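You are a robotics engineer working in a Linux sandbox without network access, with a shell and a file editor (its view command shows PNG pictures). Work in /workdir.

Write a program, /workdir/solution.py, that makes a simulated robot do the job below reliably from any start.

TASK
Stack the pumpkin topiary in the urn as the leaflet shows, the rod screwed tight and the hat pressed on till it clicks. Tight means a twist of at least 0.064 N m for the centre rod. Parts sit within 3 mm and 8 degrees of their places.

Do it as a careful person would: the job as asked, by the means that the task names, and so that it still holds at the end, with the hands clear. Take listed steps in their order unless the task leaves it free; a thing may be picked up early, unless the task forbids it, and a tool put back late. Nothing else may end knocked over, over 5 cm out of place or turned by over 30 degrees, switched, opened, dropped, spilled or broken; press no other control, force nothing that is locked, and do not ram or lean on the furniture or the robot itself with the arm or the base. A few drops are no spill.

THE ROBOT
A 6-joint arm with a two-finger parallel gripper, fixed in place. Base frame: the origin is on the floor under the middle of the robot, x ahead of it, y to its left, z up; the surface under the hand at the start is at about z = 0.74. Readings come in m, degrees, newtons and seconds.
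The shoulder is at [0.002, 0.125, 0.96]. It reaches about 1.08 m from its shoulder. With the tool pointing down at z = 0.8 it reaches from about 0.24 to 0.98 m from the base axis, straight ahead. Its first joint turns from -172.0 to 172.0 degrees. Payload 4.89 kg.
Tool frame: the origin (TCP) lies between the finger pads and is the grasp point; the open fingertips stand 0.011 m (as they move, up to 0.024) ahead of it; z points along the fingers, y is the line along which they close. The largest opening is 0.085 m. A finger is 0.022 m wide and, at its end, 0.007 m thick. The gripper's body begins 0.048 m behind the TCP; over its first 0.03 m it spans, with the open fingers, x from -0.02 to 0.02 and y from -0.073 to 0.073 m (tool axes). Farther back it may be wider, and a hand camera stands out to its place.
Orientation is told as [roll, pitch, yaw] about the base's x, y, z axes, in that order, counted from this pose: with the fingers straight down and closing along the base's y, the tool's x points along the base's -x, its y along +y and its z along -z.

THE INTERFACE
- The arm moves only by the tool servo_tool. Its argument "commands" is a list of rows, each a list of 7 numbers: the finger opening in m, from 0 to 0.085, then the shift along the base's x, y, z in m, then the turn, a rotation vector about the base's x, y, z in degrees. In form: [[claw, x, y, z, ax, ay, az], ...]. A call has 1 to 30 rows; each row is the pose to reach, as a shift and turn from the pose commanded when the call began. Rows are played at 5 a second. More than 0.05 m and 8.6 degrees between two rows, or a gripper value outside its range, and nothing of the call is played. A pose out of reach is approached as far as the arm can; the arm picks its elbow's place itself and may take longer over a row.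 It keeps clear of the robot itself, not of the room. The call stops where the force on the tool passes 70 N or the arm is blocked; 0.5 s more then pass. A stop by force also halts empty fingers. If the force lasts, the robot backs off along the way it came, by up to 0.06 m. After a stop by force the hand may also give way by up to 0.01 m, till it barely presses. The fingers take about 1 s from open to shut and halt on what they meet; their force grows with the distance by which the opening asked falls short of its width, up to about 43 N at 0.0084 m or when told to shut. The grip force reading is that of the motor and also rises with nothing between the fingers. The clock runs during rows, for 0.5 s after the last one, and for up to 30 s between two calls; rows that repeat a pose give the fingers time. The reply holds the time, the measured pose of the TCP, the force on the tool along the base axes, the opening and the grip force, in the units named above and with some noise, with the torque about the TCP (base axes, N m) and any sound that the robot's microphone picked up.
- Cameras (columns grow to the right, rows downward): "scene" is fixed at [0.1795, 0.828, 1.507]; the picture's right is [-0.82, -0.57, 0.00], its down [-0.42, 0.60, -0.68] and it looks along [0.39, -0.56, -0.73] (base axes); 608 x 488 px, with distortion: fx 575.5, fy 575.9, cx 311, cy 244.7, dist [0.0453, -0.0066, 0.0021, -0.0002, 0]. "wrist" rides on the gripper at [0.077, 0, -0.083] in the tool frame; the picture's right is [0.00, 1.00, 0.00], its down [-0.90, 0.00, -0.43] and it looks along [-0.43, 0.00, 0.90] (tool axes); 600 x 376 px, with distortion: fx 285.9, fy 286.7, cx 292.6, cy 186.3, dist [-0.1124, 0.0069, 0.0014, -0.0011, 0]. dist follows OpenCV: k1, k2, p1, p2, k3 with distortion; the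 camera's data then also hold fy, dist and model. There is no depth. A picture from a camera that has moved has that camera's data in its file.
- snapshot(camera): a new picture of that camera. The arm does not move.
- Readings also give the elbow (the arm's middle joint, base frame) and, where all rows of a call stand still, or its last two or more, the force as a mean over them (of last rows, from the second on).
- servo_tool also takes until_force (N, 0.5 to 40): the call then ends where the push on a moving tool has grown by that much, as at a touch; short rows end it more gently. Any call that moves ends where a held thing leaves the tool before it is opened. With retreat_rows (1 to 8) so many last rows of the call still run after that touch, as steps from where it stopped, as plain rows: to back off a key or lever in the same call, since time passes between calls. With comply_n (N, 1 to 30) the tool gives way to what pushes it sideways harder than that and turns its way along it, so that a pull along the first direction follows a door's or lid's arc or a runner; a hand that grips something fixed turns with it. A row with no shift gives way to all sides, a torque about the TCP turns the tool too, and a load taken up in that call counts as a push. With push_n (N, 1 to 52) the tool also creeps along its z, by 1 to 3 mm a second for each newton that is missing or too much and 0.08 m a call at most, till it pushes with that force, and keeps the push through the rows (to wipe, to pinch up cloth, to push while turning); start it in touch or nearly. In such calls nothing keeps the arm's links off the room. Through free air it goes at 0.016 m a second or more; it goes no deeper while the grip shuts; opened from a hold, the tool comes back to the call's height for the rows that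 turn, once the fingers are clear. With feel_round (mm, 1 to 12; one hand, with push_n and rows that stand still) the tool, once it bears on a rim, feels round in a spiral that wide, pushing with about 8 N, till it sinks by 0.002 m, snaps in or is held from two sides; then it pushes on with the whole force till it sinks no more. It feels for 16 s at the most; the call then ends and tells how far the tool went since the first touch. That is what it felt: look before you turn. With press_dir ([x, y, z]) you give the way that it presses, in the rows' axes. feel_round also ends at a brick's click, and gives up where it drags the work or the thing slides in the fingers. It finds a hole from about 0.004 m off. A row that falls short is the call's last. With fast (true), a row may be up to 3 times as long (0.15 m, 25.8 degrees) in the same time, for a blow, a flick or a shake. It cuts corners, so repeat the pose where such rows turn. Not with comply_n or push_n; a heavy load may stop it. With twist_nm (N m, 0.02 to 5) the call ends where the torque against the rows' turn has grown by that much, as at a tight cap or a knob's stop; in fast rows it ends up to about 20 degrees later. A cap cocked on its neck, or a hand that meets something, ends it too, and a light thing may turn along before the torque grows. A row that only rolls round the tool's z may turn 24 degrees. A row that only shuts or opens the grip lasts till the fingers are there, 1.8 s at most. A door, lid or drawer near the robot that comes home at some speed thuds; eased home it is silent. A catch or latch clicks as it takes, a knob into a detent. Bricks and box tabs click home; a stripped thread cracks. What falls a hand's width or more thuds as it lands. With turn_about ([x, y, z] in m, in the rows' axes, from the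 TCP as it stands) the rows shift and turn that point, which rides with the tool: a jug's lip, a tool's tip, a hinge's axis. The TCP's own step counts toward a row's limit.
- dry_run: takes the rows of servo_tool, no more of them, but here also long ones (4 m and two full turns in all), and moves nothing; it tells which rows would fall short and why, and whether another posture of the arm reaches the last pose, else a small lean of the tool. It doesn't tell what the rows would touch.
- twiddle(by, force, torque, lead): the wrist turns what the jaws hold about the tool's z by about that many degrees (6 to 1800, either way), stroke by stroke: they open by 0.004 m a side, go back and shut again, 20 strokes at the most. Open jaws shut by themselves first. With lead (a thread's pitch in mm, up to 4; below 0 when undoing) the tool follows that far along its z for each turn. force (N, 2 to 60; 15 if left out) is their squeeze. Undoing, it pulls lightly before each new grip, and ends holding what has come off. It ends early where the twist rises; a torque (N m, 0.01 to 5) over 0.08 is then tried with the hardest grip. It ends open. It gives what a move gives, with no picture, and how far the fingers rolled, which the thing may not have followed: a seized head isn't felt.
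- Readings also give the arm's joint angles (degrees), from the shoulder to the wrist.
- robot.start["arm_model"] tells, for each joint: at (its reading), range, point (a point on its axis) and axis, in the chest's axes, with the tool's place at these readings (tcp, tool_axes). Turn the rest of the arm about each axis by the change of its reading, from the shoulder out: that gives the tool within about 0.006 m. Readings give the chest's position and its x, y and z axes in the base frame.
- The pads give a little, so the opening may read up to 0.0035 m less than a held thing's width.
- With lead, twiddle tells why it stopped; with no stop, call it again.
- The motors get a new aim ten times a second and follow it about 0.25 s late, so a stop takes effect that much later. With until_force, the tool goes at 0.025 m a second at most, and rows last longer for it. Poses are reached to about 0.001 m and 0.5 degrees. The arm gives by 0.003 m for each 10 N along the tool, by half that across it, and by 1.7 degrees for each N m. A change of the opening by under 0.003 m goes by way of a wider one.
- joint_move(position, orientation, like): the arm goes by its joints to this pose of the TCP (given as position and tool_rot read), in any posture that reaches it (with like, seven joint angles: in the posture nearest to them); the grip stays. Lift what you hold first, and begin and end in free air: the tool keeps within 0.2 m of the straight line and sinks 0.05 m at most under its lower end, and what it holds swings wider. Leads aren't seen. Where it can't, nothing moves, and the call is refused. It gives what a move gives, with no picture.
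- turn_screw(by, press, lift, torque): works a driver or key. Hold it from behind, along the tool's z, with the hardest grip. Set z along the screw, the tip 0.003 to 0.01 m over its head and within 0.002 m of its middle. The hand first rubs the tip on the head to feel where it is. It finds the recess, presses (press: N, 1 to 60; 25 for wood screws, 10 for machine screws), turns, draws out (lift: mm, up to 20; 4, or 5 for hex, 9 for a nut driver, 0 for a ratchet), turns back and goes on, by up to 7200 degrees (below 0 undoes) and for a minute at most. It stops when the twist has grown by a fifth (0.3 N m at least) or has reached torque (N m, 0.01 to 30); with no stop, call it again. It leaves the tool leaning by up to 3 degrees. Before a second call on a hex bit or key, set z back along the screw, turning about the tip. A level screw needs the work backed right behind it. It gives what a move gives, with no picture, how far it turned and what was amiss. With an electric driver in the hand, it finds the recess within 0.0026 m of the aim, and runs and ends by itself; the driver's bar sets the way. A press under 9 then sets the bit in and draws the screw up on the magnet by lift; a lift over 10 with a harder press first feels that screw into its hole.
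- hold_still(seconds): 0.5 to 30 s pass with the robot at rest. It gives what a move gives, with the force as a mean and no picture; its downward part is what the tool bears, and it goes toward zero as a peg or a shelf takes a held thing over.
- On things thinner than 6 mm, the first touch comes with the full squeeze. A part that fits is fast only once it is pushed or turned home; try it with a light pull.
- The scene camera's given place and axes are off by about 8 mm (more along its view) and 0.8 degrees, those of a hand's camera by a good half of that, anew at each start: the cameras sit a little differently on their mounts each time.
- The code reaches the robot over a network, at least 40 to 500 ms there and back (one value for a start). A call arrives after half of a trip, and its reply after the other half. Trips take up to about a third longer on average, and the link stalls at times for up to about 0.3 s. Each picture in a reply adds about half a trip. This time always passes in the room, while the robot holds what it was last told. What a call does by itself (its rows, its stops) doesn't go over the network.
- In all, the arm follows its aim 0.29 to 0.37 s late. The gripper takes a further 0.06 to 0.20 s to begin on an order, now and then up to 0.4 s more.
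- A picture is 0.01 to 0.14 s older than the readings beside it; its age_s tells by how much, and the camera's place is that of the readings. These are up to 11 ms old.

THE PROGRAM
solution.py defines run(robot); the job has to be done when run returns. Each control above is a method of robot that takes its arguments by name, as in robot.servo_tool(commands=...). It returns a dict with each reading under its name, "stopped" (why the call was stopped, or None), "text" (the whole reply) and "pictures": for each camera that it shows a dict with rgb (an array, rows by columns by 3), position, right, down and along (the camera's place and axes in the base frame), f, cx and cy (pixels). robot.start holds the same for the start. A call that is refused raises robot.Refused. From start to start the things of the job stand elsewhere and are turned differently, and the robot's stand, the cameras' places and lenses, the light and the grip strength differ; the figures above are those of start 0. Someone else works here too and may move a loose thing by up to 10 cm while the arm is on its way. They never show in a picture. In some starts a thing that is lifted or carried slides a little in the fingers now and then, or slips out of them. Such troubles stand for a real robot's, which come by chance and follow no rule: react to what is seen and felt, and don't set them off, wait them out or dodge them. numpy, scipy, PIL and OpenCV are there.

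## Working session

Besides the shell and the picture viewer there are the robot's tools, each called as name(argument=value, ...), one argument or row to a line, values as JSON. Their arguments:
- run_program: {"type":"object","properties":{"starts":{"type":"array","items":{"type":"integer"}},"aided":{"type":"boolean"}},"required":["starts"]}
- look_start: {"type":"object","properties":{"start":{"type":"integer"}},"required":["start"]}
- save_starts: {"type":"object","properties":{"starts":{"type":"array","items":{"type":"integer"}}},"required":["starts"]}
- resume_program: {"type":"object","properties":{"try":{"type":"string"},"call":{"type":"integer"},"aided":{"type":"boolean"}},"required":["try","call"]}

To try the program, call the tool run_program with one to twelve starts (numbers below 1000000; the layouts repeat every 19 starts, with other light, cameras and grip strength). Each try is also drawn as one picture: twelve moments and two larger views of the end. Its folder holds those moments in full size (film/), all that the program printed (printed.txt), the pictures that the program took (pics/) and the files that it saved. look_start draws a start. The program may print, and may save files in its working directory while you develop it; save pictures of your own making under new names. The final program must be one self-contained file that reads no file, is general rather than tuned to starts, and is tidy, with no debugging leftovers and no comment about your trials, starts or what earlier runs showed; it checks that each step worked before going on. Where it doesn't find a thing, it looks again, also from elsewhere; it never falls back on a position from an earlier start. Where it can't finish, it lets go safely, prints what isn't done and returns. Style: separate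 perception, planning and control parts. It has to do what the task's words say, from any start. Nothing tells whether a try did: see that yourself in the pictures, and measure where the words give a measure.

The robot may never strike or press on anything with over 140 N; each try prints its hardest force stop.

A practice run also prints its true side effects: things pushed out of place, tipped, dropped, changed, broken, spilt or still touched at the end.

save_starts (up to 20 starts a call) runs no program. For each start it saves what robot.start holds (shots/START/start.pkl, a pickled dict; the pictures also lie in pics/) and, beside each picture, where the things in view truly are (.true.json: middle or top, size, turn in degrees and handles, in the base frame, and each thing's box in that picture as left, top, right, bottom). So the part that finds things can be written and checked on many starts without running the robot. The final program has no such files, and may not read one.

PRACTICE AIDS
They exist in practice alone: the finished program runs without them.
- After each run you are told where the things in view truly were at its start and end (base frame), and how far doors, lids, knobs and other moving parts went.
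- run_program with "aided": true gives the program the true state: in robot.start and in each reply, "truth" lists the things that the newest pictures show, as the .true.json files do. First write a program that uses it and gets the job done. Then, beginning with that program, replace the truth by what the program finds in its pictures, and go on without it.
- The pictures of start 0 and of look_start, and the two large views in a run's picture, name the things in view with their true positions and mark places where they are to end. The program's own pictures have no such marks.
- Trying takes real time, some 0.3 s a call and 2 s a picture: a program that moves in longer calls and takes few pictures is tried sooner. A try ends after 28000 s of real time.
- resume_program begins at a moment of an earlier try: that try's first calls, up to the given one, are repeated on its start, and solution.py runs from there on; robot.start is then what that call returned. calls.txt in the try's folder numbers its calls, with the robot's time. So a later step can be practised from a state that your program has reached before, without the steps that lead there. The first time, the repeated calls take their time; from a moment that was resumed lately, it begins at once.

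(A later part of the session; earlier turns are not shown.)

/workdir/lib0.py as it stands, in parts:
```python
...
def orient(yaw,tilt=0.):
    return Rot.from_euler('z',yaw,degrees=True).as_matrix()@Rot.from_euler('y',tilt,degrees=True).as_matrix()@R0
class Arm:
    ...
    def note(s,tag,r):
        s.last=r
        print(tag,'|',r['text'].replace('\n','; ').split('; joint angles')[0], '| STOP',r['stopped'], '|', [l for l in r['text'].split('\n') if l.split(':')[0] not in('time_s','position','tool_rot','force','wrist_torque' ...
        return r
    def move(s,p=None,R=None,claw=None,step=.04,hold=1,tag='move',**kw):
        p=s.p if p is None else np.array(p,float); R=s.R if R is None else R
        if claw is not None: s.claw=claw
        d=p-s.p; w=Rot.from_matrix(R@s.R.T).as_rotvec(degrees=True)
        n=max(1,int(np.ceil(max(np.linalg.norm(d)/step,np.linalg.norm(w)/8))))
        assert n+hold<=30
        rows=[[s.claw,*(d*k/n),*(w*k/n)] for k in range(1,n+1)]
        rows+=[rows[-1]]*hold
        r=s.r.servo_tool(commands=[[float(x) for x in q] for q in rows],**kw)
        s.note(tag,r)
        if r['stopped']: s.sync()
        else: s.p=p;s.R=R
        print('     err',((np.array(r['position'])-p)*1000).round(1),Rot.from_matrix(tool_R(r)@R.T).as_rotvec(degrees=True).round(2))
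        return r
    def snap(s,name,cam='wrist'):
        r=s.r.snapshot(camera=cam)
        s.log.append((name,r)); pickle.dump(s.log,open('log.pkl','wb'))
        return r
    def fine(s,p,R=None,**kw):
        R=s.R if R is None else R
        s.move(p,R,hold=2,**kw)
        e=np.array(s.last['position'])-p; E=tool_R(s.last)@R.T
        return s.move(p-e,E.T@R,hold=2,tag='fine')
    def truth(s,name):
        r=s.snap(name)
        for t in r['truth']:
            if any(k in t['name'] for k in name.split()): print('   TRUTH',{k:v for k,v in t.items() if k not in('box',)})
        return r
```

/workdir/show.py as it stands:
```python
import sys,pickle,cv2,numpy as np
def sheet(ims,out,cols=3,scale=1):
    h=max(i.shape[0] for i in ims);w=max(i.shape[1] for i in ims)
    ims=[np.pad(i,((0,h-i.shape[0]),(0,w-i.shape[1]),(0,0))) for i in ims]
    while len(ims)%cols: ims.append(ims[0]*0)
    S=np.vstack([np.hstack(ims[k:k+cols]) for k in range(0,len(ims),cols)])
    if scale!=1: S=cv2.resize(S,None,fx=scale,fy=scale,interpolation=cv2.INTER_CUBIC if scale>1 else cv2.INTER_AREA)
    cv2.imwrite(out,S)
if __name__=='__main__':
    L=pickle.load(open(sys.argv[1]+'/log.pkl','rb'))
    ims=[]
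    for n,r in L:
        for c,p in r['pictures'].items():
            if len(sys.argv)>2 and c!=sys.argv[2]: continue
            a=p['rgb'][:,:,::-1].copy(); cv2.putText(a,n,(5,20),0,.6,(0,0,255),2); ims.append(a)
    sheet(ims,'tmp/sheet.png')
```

```bash
cd /workdir; cut -c1-330 runs/004_start0/printed.txt | sed -e "s/joints allow a turn about the tool's z of//" -e "s/'size.*'yaw'/yaw/" | head -32; python3 - <<'EOF'
import pickle,cv2,numpy as np
from show import sheet
L=pickle.load(open('runs/004_start0/log.pkl','rb'))
ims=[]
for k in (0,1,2,3,5,11):
    p=list(L[k][1]['pictures'].values())[0]
    ims.append(cv2.resize(p['rgb'][100:376,180:420,::-1],None,fx=2,fy=2,interpolation=cv2.INTER_CUBIC))
sheet(ims,'tmp/sheet.png',3)
EOF
```

```text
move | time_s: 2.9; position: [0.6355, 0.4147, 0.9323]; tool_rot: [0.0, 0.0, 0.0]; force: [-0.6, -0.4, 0.2]; wrist_torque: [-0.01, 0.04, 0.0]; grip_width: 0.0409; finger_force: 0.1 | STOP None | [": [150.0, -200.0]"] []
     err [ 0.5 -0.3  0.3] [0. 0. 0.]
move | time_s: 4.7; position: [0.6352, 0.4144, 0.8619]; tool_rot: [0.0, -0.1, 0.0]; force: [0.2, 0.4, 0.0]; mean force: [0.15, 0.44, -0.41]; wrist_torque: [-0.01, 0.02, 0.02]; grip_width: 0.0409; finger_force: 0.1 | STOP None | ['mean force: [0.15, 0.44, -0.41]', ": [150.0, -200.0]"] []
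     err [ 0.2 -0.6 -0.1] [ 0.  -0.1  0. ]
fine | time_s: 6.3; position: [0.6344, 0.4152, 0.8621]; tool_rot: [0.0, -0.1, 0.0]; force: [0.6, -0.3, -0.1]; mean force: [0.18, -0.05, -0.23]; wrist_torque: [0.02, 0.03, 0.0]; grip_width: 0.0409; finger_force: 0.1 | STOP None | ['mean force: [0.18, -0.05, -0.23]', ": [150.0, -200.0]"] []
     err [-0.4 -0.4  0. ] [ 0.  -0.2  0. ]
   TRUTH {'name': 'centre rod', 'centre': [0.635, 0.415, 0.814], yaw: -90.0, 'tilt': 0, 'foot_top_z': [0.746, 0.882]}
grip | time_s: 9.6; position: [0.6344, 0.4151, 0.8621]; tool_rot: [0.0, 0.0, 0.0]; force: [0.3, -0.9, -0.8]; mean force: [0.05, 0.15, -0.1]; wrist_torque: [-0.01, 0.02, -0.03]; grip_width: 0.0118; finger_force: 42.7 | STOP None | ['mean force: [0.05, 0.15, -0.1]', ": [150.0, -200.0]"] []
     err [-0.4 -0.5  0. ] [ 0.  -0.1  0. ]
   TRUTH {'name': 'centre rod', 'centre': [0.635, 0.415, 0.814], yaw: -90.0, 'tilt': 0, 'foot_top_z': [0.746, 0.882]}
lift | time_s: 12.2; position: [0.6348, 0.4156, 0.8921]; tool_rot: [0.0, -0.1, 0.0]; force: [0.0, -0.2, -0.5]; wrist_torque: [-0.03, 0.01, -0.01]; grip_width: 0.0118; finger_force: 42.8 | STOP None | [": [150.0, -200.0]"] []
     err [0. 0. 0.] [ 0.  -0.2  0. ]
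move | time_s: 13.8; position: [0.6348, 0.4156, 0.9622]; tool_rot: [0.0, 0.0, 0.0]; force: [0.4, 0.4, -0.2]; wrist_torque: [0.02, 0.01, -0.01]; grip_width: 0.0118; finger_force: 43.0 | STOP None | [": [150.0, -200.0]"] []
     err [0.  0.  0.1] [ 0.  -0.1  0. ]
   TRUTH {'name': 'centre rod', 'centre': [0.635, 0.416, 0.914], yaw: -90.0, 'tilt': 0, 'foot_top_z': [0.846, 0.982]}
move | time_s: 16.5; position: [0.597, 0.2676, 0.944]; tool_rot: [0.0, 0.0, 0.0]; force: [-0.1, -0.6, 0.2]; mean force: [-0.27, -0.82, -0.61]; wrist_torque: [0.0, 0.02, 0.02]; grip_width: 0.0118; finger_force: 43.0 | STOP None | ['mean force: [-0.27, -0.82, -0.61]', ": [160.0, -180.0]"] [
     err [-1.  -0.4  0. ] [ 0.  -0.1  0. ]
fine | time_s: 18.2; position: [0.5979, 0.2684, 0.9439]; tool_rot: [0.0, 0.0, 0.0]; force: [0.1, -0.5, -0.4]; mean force: [-0.04, -0.14, -0.46]; wrist_torque: [0.02, -0.02, 0.01]; grip_width: 0.0118; finger_force: 42.4 | STOP None | ['mean force: [-0.04, -0.14, -0.46]', ": [160.0, -180.0]
     err [-1.1  0.  -0.1] [ 0.  -0.2  0. ]
   TRUTH {'name': 'centre rod', 'centre': [0.599, 0.268, 0.896], yaw: -90.0, 'tilt': 0, 'foot_top_z': [0.828, 0.964]}
touch | time_s: 21.3; position: [0.5986, 0.2681, 0.9373]; tool_rot: [0.1, 0.1, 0.0]; force: [-0.3, -0.2, -1.8]; wrist_torque: [0.05, 0.06, -0.01]; grip_width: 0.0118; finger_force: 43.3 | STOP stopped in row 6: the force on the tool changed by as much as was asked; the commanded pose now lies on the row's line, as far along as t
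     err [-0.4 -0.3 13.3] [ 0.1 -0.1 -0. ]
   TRUTH {'name': 'centre rod', 'centre': [0.599, 0.268, 0.89], yaw: -90.0, 'tilt': 0, 'foot_top_z': [0.821, 0.958]}
hold | time_s: 23.8; position: [0.5988, 0.268, 0.9378]; tool_rot: [0.1, 0.0, 0.0]; force: [-0.4, 0.8, 0.5]; mean force: [-0.43, 0.15, 0.32]; wrist_torque: [-0.03, 0.06, -0.02]; grip_width: 0.0118; finger_force: 42.8 | STOP None | ['mean force: [-0.43, 0.15, 0.32]'] []
tw | time_s: 53.0; position: [0.5984, 0.2682, 0.9362]; tool_rot: [-0.2, 0.7, -0.2]; force: [0.2, -0.7, -0.2]; mean force: [-0.11, 0.07, -0.24]; wrist_torque: [0.02, 0.0, 0.02]; grip_width: 0.0185; finger_force: 0.0 | STOP None | ['mean force: [-0.11, 0.07, -0.24]', 'fingers rolled: 360.0', 'strokes: 4'] []
   TRUTH {'name': 'granite urn', 'centre': [0.598, 0.268, 0.781], yaw: 44.0, 'tilt': 0, 'foot_top_z': [0.74, 0.822]}
   TRUTH {'name': 'centre rod', 'centre': [0.598, 0.268, 0.884], yaw: -90.0, 'tilt': 0, 'foot_top_z': [0.815, 0.952]}
tw | time_s: 83.5; position: [0.5995, 0.2684, 0.9352]; tool_rot: [0.0, 0.8, -0.2]; force: [-0.4, 0.7, -0.2]; mean force: [0.08, -0.09, 0.08]; wrist_torque: [-0.06, 0.01, -0.02]; grip_width: 0.0185; finger_force: 0.1 | STOP None | ['mean force: [0.08, -0.09, 0.08]', 'fingers rolled: 360.0', 'strokes: 4'] []
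   TRUTH {'name': 'granite urn', 'centre': [0.598, 0.268, 0.781], yaw: 44.0, 'tilt': 0, 'foot_top_z': [0.74, 0.822]}
   TRUTH {'name': 'centre rod', 'centre': [0.598, 0.268, 0.883], yaw: -90.0, 'tilt': 0, 'foot_top_z': [0.814, 0.951]}
tw | time_s: 113.6; position: [0.5984, 0.2684, 0.9344]; tool_rot: [0.2, 1.5, -0.2]; force: [-0.5, -0.8, 0.2]; mean force: [0.04, -0.16, 0.12]; wrist_torque: [-0.01, 0.01, -0.01]; grip_width: 0.0185; finger_force: 0.0 | STOP None | ['mean force: [0.04, -0.16, 0.12]', 'fingers rolled: 360.0', 'strokes: 4'] []
   TRUTH {'name': 'granite urn', 'centre': [0.598, 0.268, 0.781], yaw: 44.0, 'tilt': 0, 'foot_top_z': [0.74, 0.822]}
```

View /workdir/tmp/sheet.png

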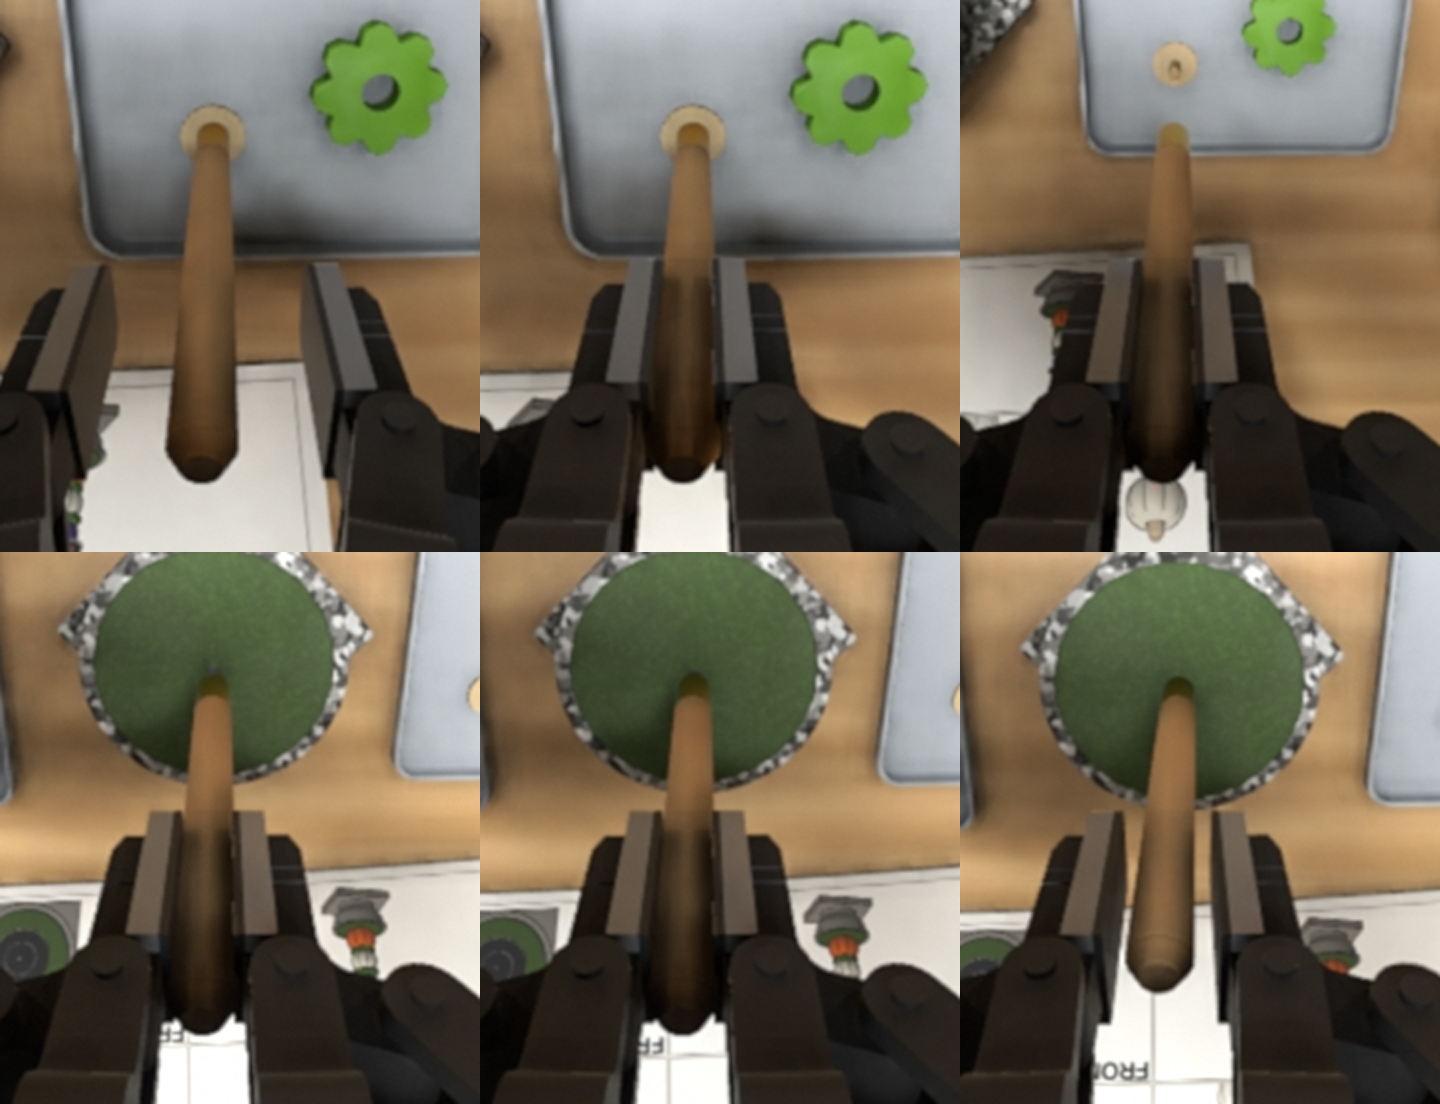

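```bash
cd /workdir; grep touch runs/004_start0/printed.txt | cut -c200-900; cat runs/004_start0/calls.txt | tr '\n' ';'; python3 - <<'EOF'
s=open('lib0.py').read()
a=s.index("        print(tag,'|'"); b=s.index("        return r",a)
s=s[:a]+"""        skip=('time_s','position','tool_rot','force','wrist_torque','grip_width','finger_force','joint angles','elbow','chest position','chest axes',"joints allow a turn about the tool's z of",'mean force')
        print(tag,r['time_s'],r['position'],r['tool_rot'],'F',r.get('mean force',r['force']),'T',r['wrist_torque'],'g',r['grip_width'],r['finger_force'],(r['stopped'] or '')[:150],{k:v for k,v in r.items() if k not in skip+('text','stopped','truth','pictures')})
"""+s[b:]
s=s.replace("        print('     err',","        if 0: print('     err',").replace("{k:v for k,v in t.items() if k not in('box',)}","t['name'],t['centre'],t['yaw'],t['tilt'],t['foot_top_z'],{k:v for k,v in t.items() if k not in('box','name','centre','yaw','tilt','foot_top_z','size')}")
open('lib0.py','w').write(s)
EOF
cat > exp3.py <<'EOF'
def run(robot):
    a=Arm(robot) if 'position' in robot.start else None
    a.claw=.02
    a.fine(np.array([.598,.268,.932]),orient(0))
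    for k in range(3):
        r=a.note('tw',robot.twiddle(by=360,force=15,torque=.075,lead=1.0)); a.truth('rod urn')
        if r['stopped']: break
    print(r['text'])
EOF
cat lib0.py exp3.py > solution.py
```

```text
d in row 6: the force on the tool changed by as much as was asked; the commanded pose now lies on the row's line, as far along as the tool got | ["joints allow a turn about the tool's z of: [160.0, -180.0]", "stopped in row 6: the force on the tool changed by as much as was asked; the commanded pose now lies on the row's line, as far along as the tool got"] []
1 2.9 s servo_tool;2 4.7 s servo_tool;3 6.3 s servo_tool;4 6.7 s snapshot;5 9.6 s servo_tool;6 10.0 s snapshot;7 12.2 s servo_tool;8 13.8 s servo_tool;9 14.2 s snapshot;10 16.5 s servo_tool;11 18.2 s servo_tool;12 18.5 s snapshot;13 19.0 s snapshot;14 21.3 s servo_tool;15 21.6 s snapshot;16 23.8 s hold_still;17 53.0 s twiddle;18 53.4 s snapshot;19 83.5 s twiddle;20 83.8 s snapshot;21 113.6 s twiddle;22 113.9 s snapshot;23 144.0 s twiddle;24 144.4 s snapshot;25 174.7 s twiddle;26 175.1 s snapshot;27 205.6 s twiddle;28 206.0 s snapshot;
```

resume_program(
  try="004_start0",
  call=27,
  aided=true,
)

```text
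start 0: the program ran to its end; ended at 226 s after 4 calls; force stops 0; side effects: none; picture: runs/005_start0/film.png
truly, at the start (base frame, m): granite urn middle [0.598, 0.268, 0.781], turned 44.0 degrees; large bored pumpkin middle [0.387, 0.292, 0.76], turned 104.0 degrees; leaf collar middle [0.535, 0.598, 0.744], turned -42.0 degrees; medium bored pumpkin middle [0.559, 0.11, 0.761], turned -59.0 degrees; leaf collar middle [0.616, 0.473, 0.748], turned 74.0 degrees; small bored pumpkin middle [0.661, 0.119, 0.759], turned 178.0 degrees; centre rod middle [0.635, 0.415, 0.814], turned -90.0 degrees; witch hat middle [0.401, 0.508, 0.768], turned 54.0 degrees; trimming tray middle [0.58, 0.45, 0.752], turned -90.0 degrees
truly, at the end (base frame, m): granite urn middle [0.598, 0.268, 0.781], turned 43.0 degrees; large bored pumpkin middle [0.387, 0.292, 0.76], turned 104.0 degrees; leaf collar middle [0.535, 0.598, 0.744], turned -42.0 degrees; medium bored pumpkin middle [0.559, 0.11, 0.761], turned -59.0 degrees; leaf collar middle [0.616, 0.473, 0.748], turned 74.0 degrees; small bored pumpkin middle [0.661, 0.119, 0.759], turned 178.0 degrees; centre rod middle [0.598, 0.268, 0.878], turned 137.0 degrees; witch hat middle [0.401, 0.508, 0.768], turned 54.0 degrees; trimming tray middle [0.58, 0.45, 0.752], turned -90.0 degrees; topiary leaflet middle [0.854, 0.255, 0.873], turned -87.0 degrees; pumpkin tray middle [0.593, 0.073, 0.746], turned -93.0 degrees
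move 207.2 [0.5976, 0.2685, 0.9319] [0.0, -0.1, 0.1] F [0.1, 0.27, 0.06] T [-0.01, 0.03, -0.01] g 0.0196 0.1  {}
fine 208.9 [0.5979, 0.2683, 0.931] [0.0, -0.1, 0.1] F [0.29, -0.01, -0.16] T [0.01, -0.03, -0.03] g 0.0196 0.0  {}
tw 225.6 [0.5981, 0.2683, 0.9307] [0.0, 0.0, -77.2] F [-0.27, -0.01, -0.04] T [-0.01, -0.03, 0.01] g 0.0184 0.0 the twist at the wrist rose to the torque asked for {'fingers rolled': 97.0, 'strokes': 3}
   TRUTH granite urn [0.598, 0.268, 0.781] 43.0 0 [0.74, 0.822] {}
   TRUTH centre rod [0.598, 0.268, 0.878] 137.0 0 [0.81, 0.946] {}
time_s: 225.6
position: [0.5981, 0.2683, 0.9307]
tool_rot: [0.0, 0.0, -77.2]
force: [-0.1, 0.1, 0.7]
mean force: [-0.27, -0.01, -0.04]
wrist_torque: [-0.01, -0.03, 0.01]
grip_width: 0.0184
finger_force: 0.0
joint angles: [13.6, 19.5, 0.0, 99.1, 118.6, 90.0, 90.9]
elbow: [0.1985, 0.0382, 1.3609]
chest position: [0.0003, 0.0, 0.9598]
chest axes: [[1.0, 0.0, 0.0], [0.0, 1.0, 0.0], [0.0, 0.0, 1.0]]
fingers rolled: 97.0
strokes: 3
stopped: the twist at the wrist rose to the torque asked for
```

```bash
cd /workdir; cat > exp3.py <<'EOF'
def run(robot):
    a=Arm(robot)
    a.claw=.02
    p=np.array([.598,.268,.931])
    a.fine(p,orient(0)); p=a.p.copy()
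    a.move(claw=0,hold=4)
    def tq():
        v=[robot.hold_still(seconds=.5)['wrist_torque'][2] for _ in range(6)]
        print('   Tz',np.mean(v).round(3),v)
    tq()
    for k in (1,2,3,4,6,8,11,15,20,30,45):
        a.move(p,orient(-k),hold=0,tag=f'turn{k}'); tq()
        if k in(2,4,8,15,30,45): a.truth('rod urn')
EOF
cat lib0.py exp3.py > solution.py; cat runs/005_start0/calls.txt | tail -5
```

```text
27 205.6 s twiddle
28 207.2 s servo_tool
29 208.9 s servo_tool
30 225.6 s twiddle
31 226.0 s snapshot
```

resume_program(
  try="005_start0",
  call=30,
  aided=true,
)

```text
start 0: the program ran to its end; ended at 348 s after 92 calls; force stops 0; side effects: tp rod is still touched; picture: runs/006_start0/film.png
truly, at the start (base frame, m): granite urn middle [0.598, 0.268, 0.781], turned 44.0 degrees; large bored pumpkin middle [0.387, 0.292, 0.76], turned 104.0 degrees; leaf collar middle [0.535, 0.598, 0.744], turned -42.0 degrees; medium bored pumpkin middle [0.559, 0.11, 0.761], turned -59.0 degrees; leaf collar middle [0.616, 0.473, 0.748], turned 74.0 degrees; small bored pumpkin middle [0.661, 0.119, 0.759], turned 178.0 degrees; centre rod middle [0.635, 0.415, 0.814], turned -90.0 degrees; witch hat middle [0.401, 0.508, 0.768], turned 54.0 degrees; trimming tray middle [0.58, 0.45, 0.752], turned -90.0 degrees
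truly, at the end (base frame, m): granite urn middle [0.598, 0.268, 0.781], turned 43.0 degrees; large bored pumpkin middle [0.387, 0.292, 0.76], turned 104.0 degrees; leaf collar middle [0.535, 0.598, 0.744], turned -42.0 degrees; medium bored pumpkin middle [0.559, 0.11, 0.761], turned -59.0 degrees; leaf collar middle [0.616, 0.473, 0.748], turned 74.0 degrees; small bored pumpkin middle [0.661, 0.119, 0.759], turned 178.0 degrees; centre rod middle [0.598, 0.268, 0.878], turned 129.0 degrees; witch hat middle [0.401, 0.508, 0.768], turned 54.0 degrees; trimming tray middle [0.58, 0.45, 0.752], turned -90.0 degrees; topiary leaflet middle [0.854, 0.255, 0.873], turned -87.0 degrees; pumpkin tray middle [0.593, 0.073, 0.746], turned -93.0 degrees
8] g 0.0122 42.5  {}
   Tz 0.055 [0.05, 0.04, 0.04, 0.06, 0.07, 0.07]
turn2 251.8 [0.5982, 0.2683, 0.9315] [0.1, -0.1, -1.7] F [0.9, 1.2, 0.7] T [-0.09, 0.04, 0.09] g 0.0122 42.3  {}
   Tz 0.015 [0.02, 0.02, 0.0, -0.01, 0.02, 0.04]
   TRUTH granite urn [0.598, 0.268, 0.781] 43.0 0 [0.74, 0.822] {}
   TRUTH centre rod [0.598, 0.268, 0.878] 136.0 0 [0.81, 0.946] {}
turn3 261.7 [0.5982, 0.2683, 0.9316] [0.1, -0.1, -2.7] F [0.6, 0.8, 0.0] T [-0.01, 0.0, 0.1] g 0.0122 42.4  {}
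   Tz 0.043 [0.07, 0.06, 0.01, 0.04, 0.01, 0.07]
turn4 271.0 [0.5982, 0.2683, 0.9315] [0.1, -0.1, -3.6] F [0.0, 0.5, 2.7] T [-0.02, 0.03, 0.13] g 0.0122 42.9  {}
   Tz 0.038 [0.06, 0.06, 0.01, 0.04, 0.04, 0.02]
   TRUTH granite urn [0.598, 0.268, 0.781] 43.0 0 [0.74, 0.822] {}
   TRUTH centre rod [0.598, 0.268, 0.878] 134.0 0 [0.81, 0.946] {}
turn6 280.9 [0.598, 0.2682, 0.9316] [0.2, -0.3, -5.6] F [2.5, 1.2, -0.1] T [-0.01, 0.0, 0.14] g 0.0122 42.4  {}
   Tz 0.068 [0.1, 0.1, 0.03, 0.07, 0.07, 0.04]
turn8 290.3 [0.598, 0.2682, 0.9315] [0.1, -0.2, -7.7] F [2.6, 2.4, -0.5] T [0.03, -0.05, 0.13] g 0.0122 42.9  {}
   Tz 0.067 [0.05, 0.08, 0.07, 0.06, 0.07, 0.07]
   TRUTH granite urn [0.598, 0.268, 0.781] 43.0 0 [0.74, 0.822] {}
   TRUTH centre rod [0.598, 0.268, 0.878] 130.0 0 [0.81, 0.946] {}
turn11 300.2 [0.598, 0.2683, 0.9315] [0.1, -0.2, -10.6] F [0.4, -0.1, 0.8] T [0.01, 0.03, 0.2] g 0.0122 43.1  {}
   Tz 0.085 [0.09, 0.12, 0.07, 0.09, 0.1, 0.04]
turn15 309.5 [0.5977, 0.2682, 0.9313] [0.1, -0.2, -14.8] F [-0.2, 1.0, -0.2] T [0.0, 0.01, 0.17] g 0.0122 42.3  {}
   Tz 0.1 [0.12, 0.11, 0.11, 0.09, 0.07, 0.1]
   TRUTH granite urn [0.598, 0.268, 0.781] 43.0 0 [0.74, 0.822] {}
   TRUTH centre rod [0.598, 0.268, 0.878] 129.0 0 [0.81, 0.946] {}
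turn20 319.4 [0.5978, 0.2681, 0.9313] [0.0, -0.2, -19.5] F [-0.8, -0.2, 0.9] T [-0.07, -0.01, 0.15] g 0.0122 42.3  {}
   Tz 0.032 [0.11, 0.05, 0.02, 0.02, -0.02, 0.01]
turn30 329.0 [0.5978, 0.2682, 0.9313] [0.0, -0.2, -29.7] F [-0.2, -0.1, -0.4] T [-0.02, 0.01, 0.2] g 0.0122 42.6  {}
   Tz 0.087 [0.12, 0.12, 0.09, 0.03, 0.07, 0.09]
   TRUTH granite urn [0.598, 0.268, 0.781] 43.0 0 [0.74, 0.822] {}
   TRUTH centre rod [0.598, 0.268, 0.878] 129.0 0 [0.81, 0.946] {}
turn45 339.1 [0.5981, 0.2679, 0.9313] [0.0, -0.2, -44.8] F [-0.2, -0.6, -0.4] T [0.02, 0.0, 0.16] g 0.0122 42.3  {}
   Tz 0.063 [0.16, 0.05, 0.04, 0.05, 0.01, 0.07]
   TRUTH granite urn [0.598, 0.268, 0.781] 43.0 0 [0.74, 0.822] {}
   TRUTH centre rod [0.598, 0.268, 0.878] 129.0 0 [0.81, 0.946] {}
```

```bash
cd /workdir; cat > exp4.py <<'EOF'
def ext(w): return .011+.0571*(np.sqrt(1-((w/2-.005)/.0571)**2)-.754)
def run(robot):
    a=Arm(robot)
    a.move(a.p+[0,0,.08],claw=.03)
    top=np.array([.598,.268,.946]); seat=.810
    parts=[('large',[.387,.292,.74],104,.054,.040,14),('leaf',[.535,.598,.74],-42,.044,.009,48),('medium',[.559,.11,.744],-59,.046,.035,76),('leaf',[.616,.473,.744],74,.044,.009,74),('small',[.661,.119,.744],178,.039,.030,88)]
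    for nm,c,yaw,w,h,gy in parts:
        tl=27; s,co=np.sin(np.radians(tl)),np.cos(np.radians(tl))
        c=np.array(c)+[0,0,h/2]
        zc=max(.008,ext(w)-(h/2-.0015-.011*s)/co)
        R=orient(gy,tl); p=c-R@[0,0,zc]
        a.move(np.r_[p[:2],1.02],R,claw=w+.018)
        a.move(p+[0,0,.05]); a.truth(nm)
        a.fine(p); a.truth(nm)
        a.move(claw=0,hold=4,tag='grip')
        a.move(np.r_[a.p[:2],1.0]); a.truth(nm)
        R=orient(90,tl); p=top-R@[0,0,zc]+[0,0,h/2]
        a.move(np.r_[p[:2],1.0],R)
        a.fine(p+[0,0,.006]); a.truth(nm)
        a.move(a.p+[0,0,seat-top[2]-.006-.003],step=.008,until_force=5,tag='down'); a.truth(nm); a.snap('s','scene')
        a.move(claw=w+.02,hold=3,tag='open')
        a.move(np.r_[a.p[:2],1.02],until_force=5,tag='up')
        a.truth(nm)
        seat+=h
EOF
cat lib0.py exp4.py > solution.py
```

```text
(no output)
```

resume_program(
  try="005_start0",
  call=30,
  aided=true,
)

```text
start 0: the program ran to its end; ended at 394 s after 96 calls; force stops 1, the hardest at 74 N; side effects: none; picture: runs/007_start0/film.png
truly, at the start (base frame, m): granite urn middle [0.598, 0.268, 0.781], turned 44.0 degrees; large bored pumpkin middle [0.387, 0.292, 0.76], turned 104.0 degrees; leaf collar middle [0.535, 0.598, 0.744], turned -42.0 degrees; medium bored pumpkin middle [0.559, 0.11, 0.761], turned -59.0 degrees; leaf collar middle [0.616, 0.473, 0.748], turned 74.0 degrees; small bored pumpkin middle [0.661, 0.119, 0.759], turned 178.0 degrees; centre rod middle [0.635, 0.415, 0.814], turned -90.0 degrees; witch hat middle [0.401, 0.508, 0.768], turned 54.0 degrees; trimming tray middle [0.58, 0.45, 0.752], turned -90.0 degrees
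truly, at the end (base frame, m): granite urn middle [0.602, 0.271, 0.781], turned 38.0 degrees; large bored pumpkin middle [0.603, 0.27, 0.83], turned -178.0 degrees; leaf collar middle [0.546, 0.628, 0.744], turned -38.0 degrees; medium bored pumpkin middle [0.602, 0.27, 0.867], turned 20.0 degrees; leaf collar middle [0.614, 0.463, 0.748], turned 76.0 degrees; small bored pumpkin middle [0.601, 0.271, 0.9], turned 172.0 degrees; centre rod middle [0.602, 0.271, 0.878], turned 132.0 degrees; witch hat middle [0.401, 0.508, 0.768], turned 54.0 degrees; topiary leaflet middle [0.854, 0.255, 0.873], turned -87.0 degrees; trimming tray middle [0.58, 0.45, 0.752], turned -90.0 degrees; pumpkin tray middle [0.594, 0.073, 0.746], turned -93.0 degrees
RUTH small bored pumpkin [0.661, 0.119, 0.759] 178.0 0 [0.744, 0.774] {}
move 371.3 [0.6622, 0.1232, 0.7697] [0.0, 26.8, 88.1] F [-0.07, -0.09, -0.14] T [-0.02, -0.01, 0.01] g 0.0576 0.0  {'the forearm leant on something, up to 24 N': '', 'stops so far': '1, the hardest at 74 N'}
fine 372.9 [0.6604, 0.1257, 0.7706] [0.0, 26.8, 88.2] F [0.37, 0.26, -0.16] T [-0.01, 0.02, 0.03] g 0.0576 0.1  {'the forearm leant on something, up to 6 N': '', 'stops so far': '1, the hardest at 74 N'}
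   TRUTH small bored pumpkin [0.662, 0.119, 0.759] 178.0 0 [0.744, 0.774] {}
grip 376.1 [0.6612, 0.1258, 0.7711] [0.0, 26.8, 88.2] F [-0.21, 0.16, 0.16] T [-0.01, 0.0, 0.02] g 0.0407 41.3  {'the forearm leant on something, up to 5 N': '', 'stops so far': '1, the hardest at 74 N'}
move 378.5 [0.6602, 0.1248, 0.9986] [0.1, 27.0, 87.9] F [0.3, 0.4, 0.0] T [-0.03, -0.04, 0.01] g 0.0407 41.3  {'the forearm leant on something, up to 5 N': '', 'stops so far': '1, the hardest at 74 N'}
   TRUTH small bored pumpkin [0.66, 0.118, 0.987] 178.0 0 [0.971, 1.002] {}
move 381.1 [0.598, 0.2725, 0.9986] [0.2, 26.8, 90.2] F [-0.3, -0.2, 0.4] T [-0.03, 0.0, -0.02] g 0.0407 41.4  {'stops so far': '1, the hardest at 74 N'}
move 382.7 [0.5986, 0.2722, 0.978] [0.2, 26.8, 90.2] F [0.44, 0.45, -0.07] T [-0.03, -0.01, -0.01] g 0.0407 41.6  {'stops so far': '1, the hardest at 74 N'}
fine 384.3 [0.5983, 0.2745, 0.9788] [-0.1, 27.2, 90.0] F [0.17, 0.0, -0.05] T [-0.03, 0.02, 0.01] g 0.0407 41.4  {'stops so far': '1, the hardest at 74 N'}
   TRUTH small bored pumpkin [0.598, 0.268, 0.967] 180.0 0 [0.952, 0.982] {}
down 386.6 [0.5991, 0.2751, 0.9714] [-0.4, 27.1, 89.9] F [0.7, 1.1, 0.0] T [0.0, -0.06, 0.01] g 0.0407 41.5 stopped in row 3: the force on the tool changed by as much as was asked; the commanded pose now lies on the row's line, as far along as the tool got {'stops so far': '1, the hardest at 74 N', 'stopped in row 3': "the force on the tool changed by as much as was asked; the commanded pose now lies on the row's line, as far along as the tool got"}
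   TRUTH small bored pumpkin [0.599, 0.268, 0.959] 180.0 0 [0.944, 0.975] {}
open 389.9 [0.5981, 0.2745, 0.9711] [-0.4, 27.1, 89.9] F [0.24, 0.17, 0.1] T [0.0, -0.02, 0.01] g 0.0594 0.0  {'stops so far': '1, the hardest at 74 N'}
up 393.0 [0.5986, 0.2739, 1.0193] [-0.4, 27.1, 89.9] F [-0.2, 0.0, -0.6] T [-0.01, -0.03, -0.02] g 0.0594 0.1  {'stops so far': '1, the hardest at 74 N'}
   TRUTH small bored pumpkin [0.601, 0.271, 0.9] 172.0 0 [0.885, 0.915] {}
```

```bash
cd /workdir; cut -c1-190 runs/007_start0/printed.txt | grep -v '^move.*[0-9]  {}$' | sed -e "s/{'stops so far.*//" -e 's/stopped in row \([0-9]*\).*/STOP\1/' | awk '/TRUTH/{if(prev==$0)next; prev=$0} {print}' | head -64;  python3 - <<'EOF'
import pickle,cv2,numpy as np
from show import sheet
L=pickle.load(open('runs/007_start0/log.pkl','rb'))
ims=[]
for k in (0,1,2,3,4,5,7,8,12,15,16,17):
    p=list(L[k][1]['pictures'].values())[0]
    ims.append(p['rgb'][:376,:600,::-1])
sheet(ims,'tmp/sheet.png',3)
EOF
```

```text
   TRUTH large bored pumpkin [0.387, 0.292, 0.76] 104.0 0 [0.74, 0.78] {}
fine 237.3 [0.3901, 0.2931, 0.7674] [0.0, 26.9, 14.1] F [-0.17, -0.18, 0.18] T [0.0, -0.02, 0.02] g 0.0722 0.0  {}
grip 240.4 [0.3902, 0.2931, 0.7676] [0.0, 26.9, 14.1] F [-0.25, -0.24, 1.98] T [-0.02, -0.01, -0.03] g 0.0569 42.0  {}
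   TRUTH large bored pumpkin [0.386, 0.293, 0.992] 104.0 0 [0.972, 1.012] {}
fine 249.8 [0.5988, 0.2715, 0.9784] [0.2, 26.7, 90.0] F [0.15, -0.12, -0.13] T [-0.02, 0.0, 0.02] g 0.0569 43.0  {}
   TRUTH large bored pumpkin [0.599, 0.268, 0.971] 180.0 0 [0.951, 0.991] {}
down 257.3 [0.5986, 0.2716, 0.8374] [0.1, 26.7, 90.0] F [0.4, -0.2, -0.3] T [-0.01, 0.01, 0.0] g 0.0569 42.1 STOP20
   TRUTH large bored pumpkin [0.599, 0.268, 0.83] 180.0 0 [0.81, 0.85] {}
open 260.6 [0.5985, 0.2715, 0.8374] [0.2, 26.7, 90.0] F [-0.17, 0.04, 0.1] T [-0.03, 0.03, -0.01] g 0.0745 0.0  {}
up 269.1 [0.5983, 0.2711, 1.0201] [0.2, 26.7, 90.0] F [-0.4, -0.2, 0.2] T [-0.02, 0.02, 0.0] g 0.0745 0.0  {}
   TRUTH large bored pumpkin [0.598, 0.268, 0.83] 180.0 0 [0.81, 0.85] {}
move 272.6 [0.5485, 0.559, 1.0207] [0.0, 26.7, 53.6] F [-0.4, 1.2, -0.3] T [-0.01, 0.03, 0.0] g 0.0626 0.0  {'out of reach, approached as far as the arm can': 'row 8 (row 8: joint 3 at its e
   TRUTH leaf collar [0.535, 0.598, 0.744] -42.0 0 [0.74, 0.749] {}
   TRUTH leaf collar [0.616, 0.473, 0.748] 74.0 0 [0.744, 0.753] {}
   TRUTH topiary leaflet [0.854, 0.255, 0.873] -87.0 0 [0.74, 1.005] {}
fine 279.1 [0.5424, 0.6066, 0.764] [0.1, 26.8, 48.1] F [-1.42, -1.74, 5.6] T [0.03, 0.1, 0.0] g 0.0645 0.5  {}
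   TRUTH leaf collar [0.544, 0.627, 0.744] -37.0 0 [0.74, 0.749] {}
   TRUTH leaf collar [0.616, 0.473, 0.748] 74.0 0 [0.744, 0.753] {}
grip 286.4 [0.5431, 0.6072, 0.7664] [-0.5, 26.8, 47.7] F [0.26, -0.38, 9.68] T [-0.05, -0.09, -0.02] g 0.021 32.9  {}
move 288.5 [0.5416, 0.6058, 0.932] [-0.3, 26.7, 47.9] F [-0.3, 0.3, 0.5] T [0.02, 0.03, 0.03] g 0.0 32.2  {'out of reach, approached as far as the arm can': 'row 5 (row 5: joint 3 at its end
   TRUTH leaf collar [0.546, 0.628, 0.744] -38.0 0 [0.74, 0.749] {}
   TRUTH leaf collar [0.616, 0.473, 0.748] 74.0 0 [0.744, 0.753] {}
fine 295.8 [0.5957, 0.2757, 0.9569] [3.9, 26.9, 91.4] F [-3.4, -0.69, -0.89] T [-0.01, 0.05, 0.03] g 0.0 32.1  {}
   TRUTH leaf collar [0.546, 0.628, 0.744] -38.0 0 [0.74, 0.749] {}
   TRUTH leaf collar [0.616, 0.473, 0.748] 74.0 0 [0.744, 0.753] {}
   TRUTH topiary leaflet [0.854, 0.255, 0.873] -87.0 0 [0.74, 1.005] {}
down 297.8 [0.5955, 0.276, 0.9539] [3.9, 26.9, 91.4] F [-2.8, -0.7, -2.1] T [0.0, 0.07, -0.05] g 0.0 32.7 STOP2
   TRUTH leaf collar [0.546, 0.628, 0.744] -38.0 0 [0.74, 0.749] {}
   TRUTH leaf collar [0.616, 0.473, 0.748] 74.0 0 [0.744, 0.753] {}
   TRUTH topiary leaflet [0.854, 0.255, 0.873] -87.0 0 [0.74, 1.005] {}
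open 301.5 [0.5957, 0.276, 0.9553] [3.6, 26.8, 91.6] F [-3.95, 0.31, 1.17] T [0.06, -0.01, 0.02] g 0.0638 0.1  {}
up 305.4 [0.5977, 0.2767, 1.023] [3.5, 26.8, 91.4] F [-0.1, -0.5, 0.3] T [0.03, 0.02, -0.02] g 0.0638 0.1  {}
   TRUTH leaf collar [0.546, 0.628, 0.744] -38.0 0 [0.74, 0.749] {}
   TRUTH leaf collar [0.616, 0.473, 0.748] 74.0 0 [0.744, 0.753] {}
   TRUTH topiary leaflet [0.854, 0.255, 0.873] -87.0 0 [0.74, 1.005] {}
   TRUTH medium bored pumpkin [0.559, 0.11, 0.761] -59.0 0 [0.744, 0.779] {}
fine 314.5 [0.56, 0.1135, 0.7699] [0.3, 27.0, 76.1] F [0.14, -0.31, 0.15] T [-0.01, 0.01, 0.01] g 0.0638 0.1  {}
grip 317.4 [0.56, 0.1135, 0.77] [0.3, 27.0, 76.1] F [-0.14, 0.13, 0.11] T [0.01, 0.0, 0.02] g 0.0488 41.6  {}
   TRUTH medium bored pumpkin [0.558, 0.111, 0.994] -59.0 0 [0.977, 1.012] {}
fine 325.9 [0.5977, 0.2723, 0.9785] [-0.2, 26.8, 89.9] F [-0.05, 0.15, 0.06] T [-0.01, 0.01, -0.01] g 0.0488 42.4  {}
   TRUTH medium bored pumpkin [0.598, 0.268, 0.97] -45.0 0 [0.952, 0.988] {}
down 327.9 [0.5975, 0.272, 0.9723] [-0.2, 26.9, 89.9] F [0.2, 0.0, 0.1] T [0.0, 0.01, -0.02] g 0.0488 42.6 STOP2
   TRUTH medium bored pumpkin [0.598, 0.268, 0.964] -45.0 0 [0.946, 0.981] {}
open 331.2 [0.5976, 0.2719, 0.9723] [-0.2, 26.8, 89.9] F [-0.01, -0.17, 0.21] T [0.01, 0.01, -0.02] g 0.0663 0.0  {}
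up 334.4 [0.5974, 0.2712, 1.0212] [-0.2, 26.8, 89.9] F [-0.1, -0.7, 0.2] T [-0.02, 0.0, -0.01] g 0.0663 0.0  {}
   TRUTH medium bored pumpkin [0.593, 0.266, 0.953] -54.0 35 [0.922, 0.983] {}
   TRUTH leaf collar [0.546, 0.628, 0.744] -38.0 0 [0.74, 0.749] {}
   TRUTH leaf collar [0.616, 0.473, 0.748] 74.0 0 [0.744, 0.753] {}
   TRUTH topiary leaflet [0.854, 0.255, 0.873] -87.0 0 [0.74, 1.005] {}
fine 343.5 [0.6193, 0.4839, 0.771] [0.2, 26.8, 74.1] F [-0.11, 0.11, 0.01] T [-0.04, 0.01, 0.03] g 0.0621 0.1  {}
   TRUTH leaf collar [0.546, 0.628, 0.744] -38.0 0 [0.74, 0.749] {}
   TRUTH leaf collar [0.616, 0.473, 0.748] 74.0 0 [0.744, 0.753] {}
   TRUTH topiary leaflet [0.854, 0.255, 0.873] -87.0 0 [0.74, 1.005] {}
grip 347.0 [0.6197, 0.4862, 0.7788] [-0.1, 26.8, 74.2] F [0.58, 2.95, 12.67] T [0.13, 0.01, 0.01] g 0.0 6.4  {}
move 348.4 [0.6192, 0.482, 0.8017] [0.4, 27.6, 74.3] F [-0.1, 0.4, -3.2] T [-0.1, 0.04, -0.01] g 0.0 29.8 STOP3
   TRUTH leaf collar [0.546, 0.628, 0.744] -38.0 0 [0.74, 0.749] {}
   TRUTH leaf collar [0.614, 0.463, 0.748] 76.0 0 [0.744, 0.753] {}
   TRUTH topiary leaflet [0.854, 0.255, 0.873] -87.0 0 [0.74, 1.005] {}
fine 355.0 [0.5989, 0.2827, 0.993] [-1.4, 27.1, 89.5] F [-3.38, 9.99, 60.91] T [-0.42, -0.16, 0.02] g 0.0 34.6  {}
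   TRUTH leaf collar [0.546, 0.628, 0.744] -38.0 0 [0.74, 0.749] {}
   TRUTH leaf collar [0.614, 0.463, 0.748] 76.0 0 [0.744, 0.753] {}
   TRUTH topiary leaflet [0.854, 0.255, 0.873] -87.0 0 [0.74, 1.005] {}
down 356.9 [0.5993, 0.2852, 0.9928] [-1.5, 27.3, 89.4] F [-2.7, 3.6, 5.0] T [-0.01, 0.03, -0.04] g 0.0 34.6 STOP2
   TRUTH leaf collar [0.546, 0.628, 0.744] -38.0 0 [0.74, 0.749] {}
```

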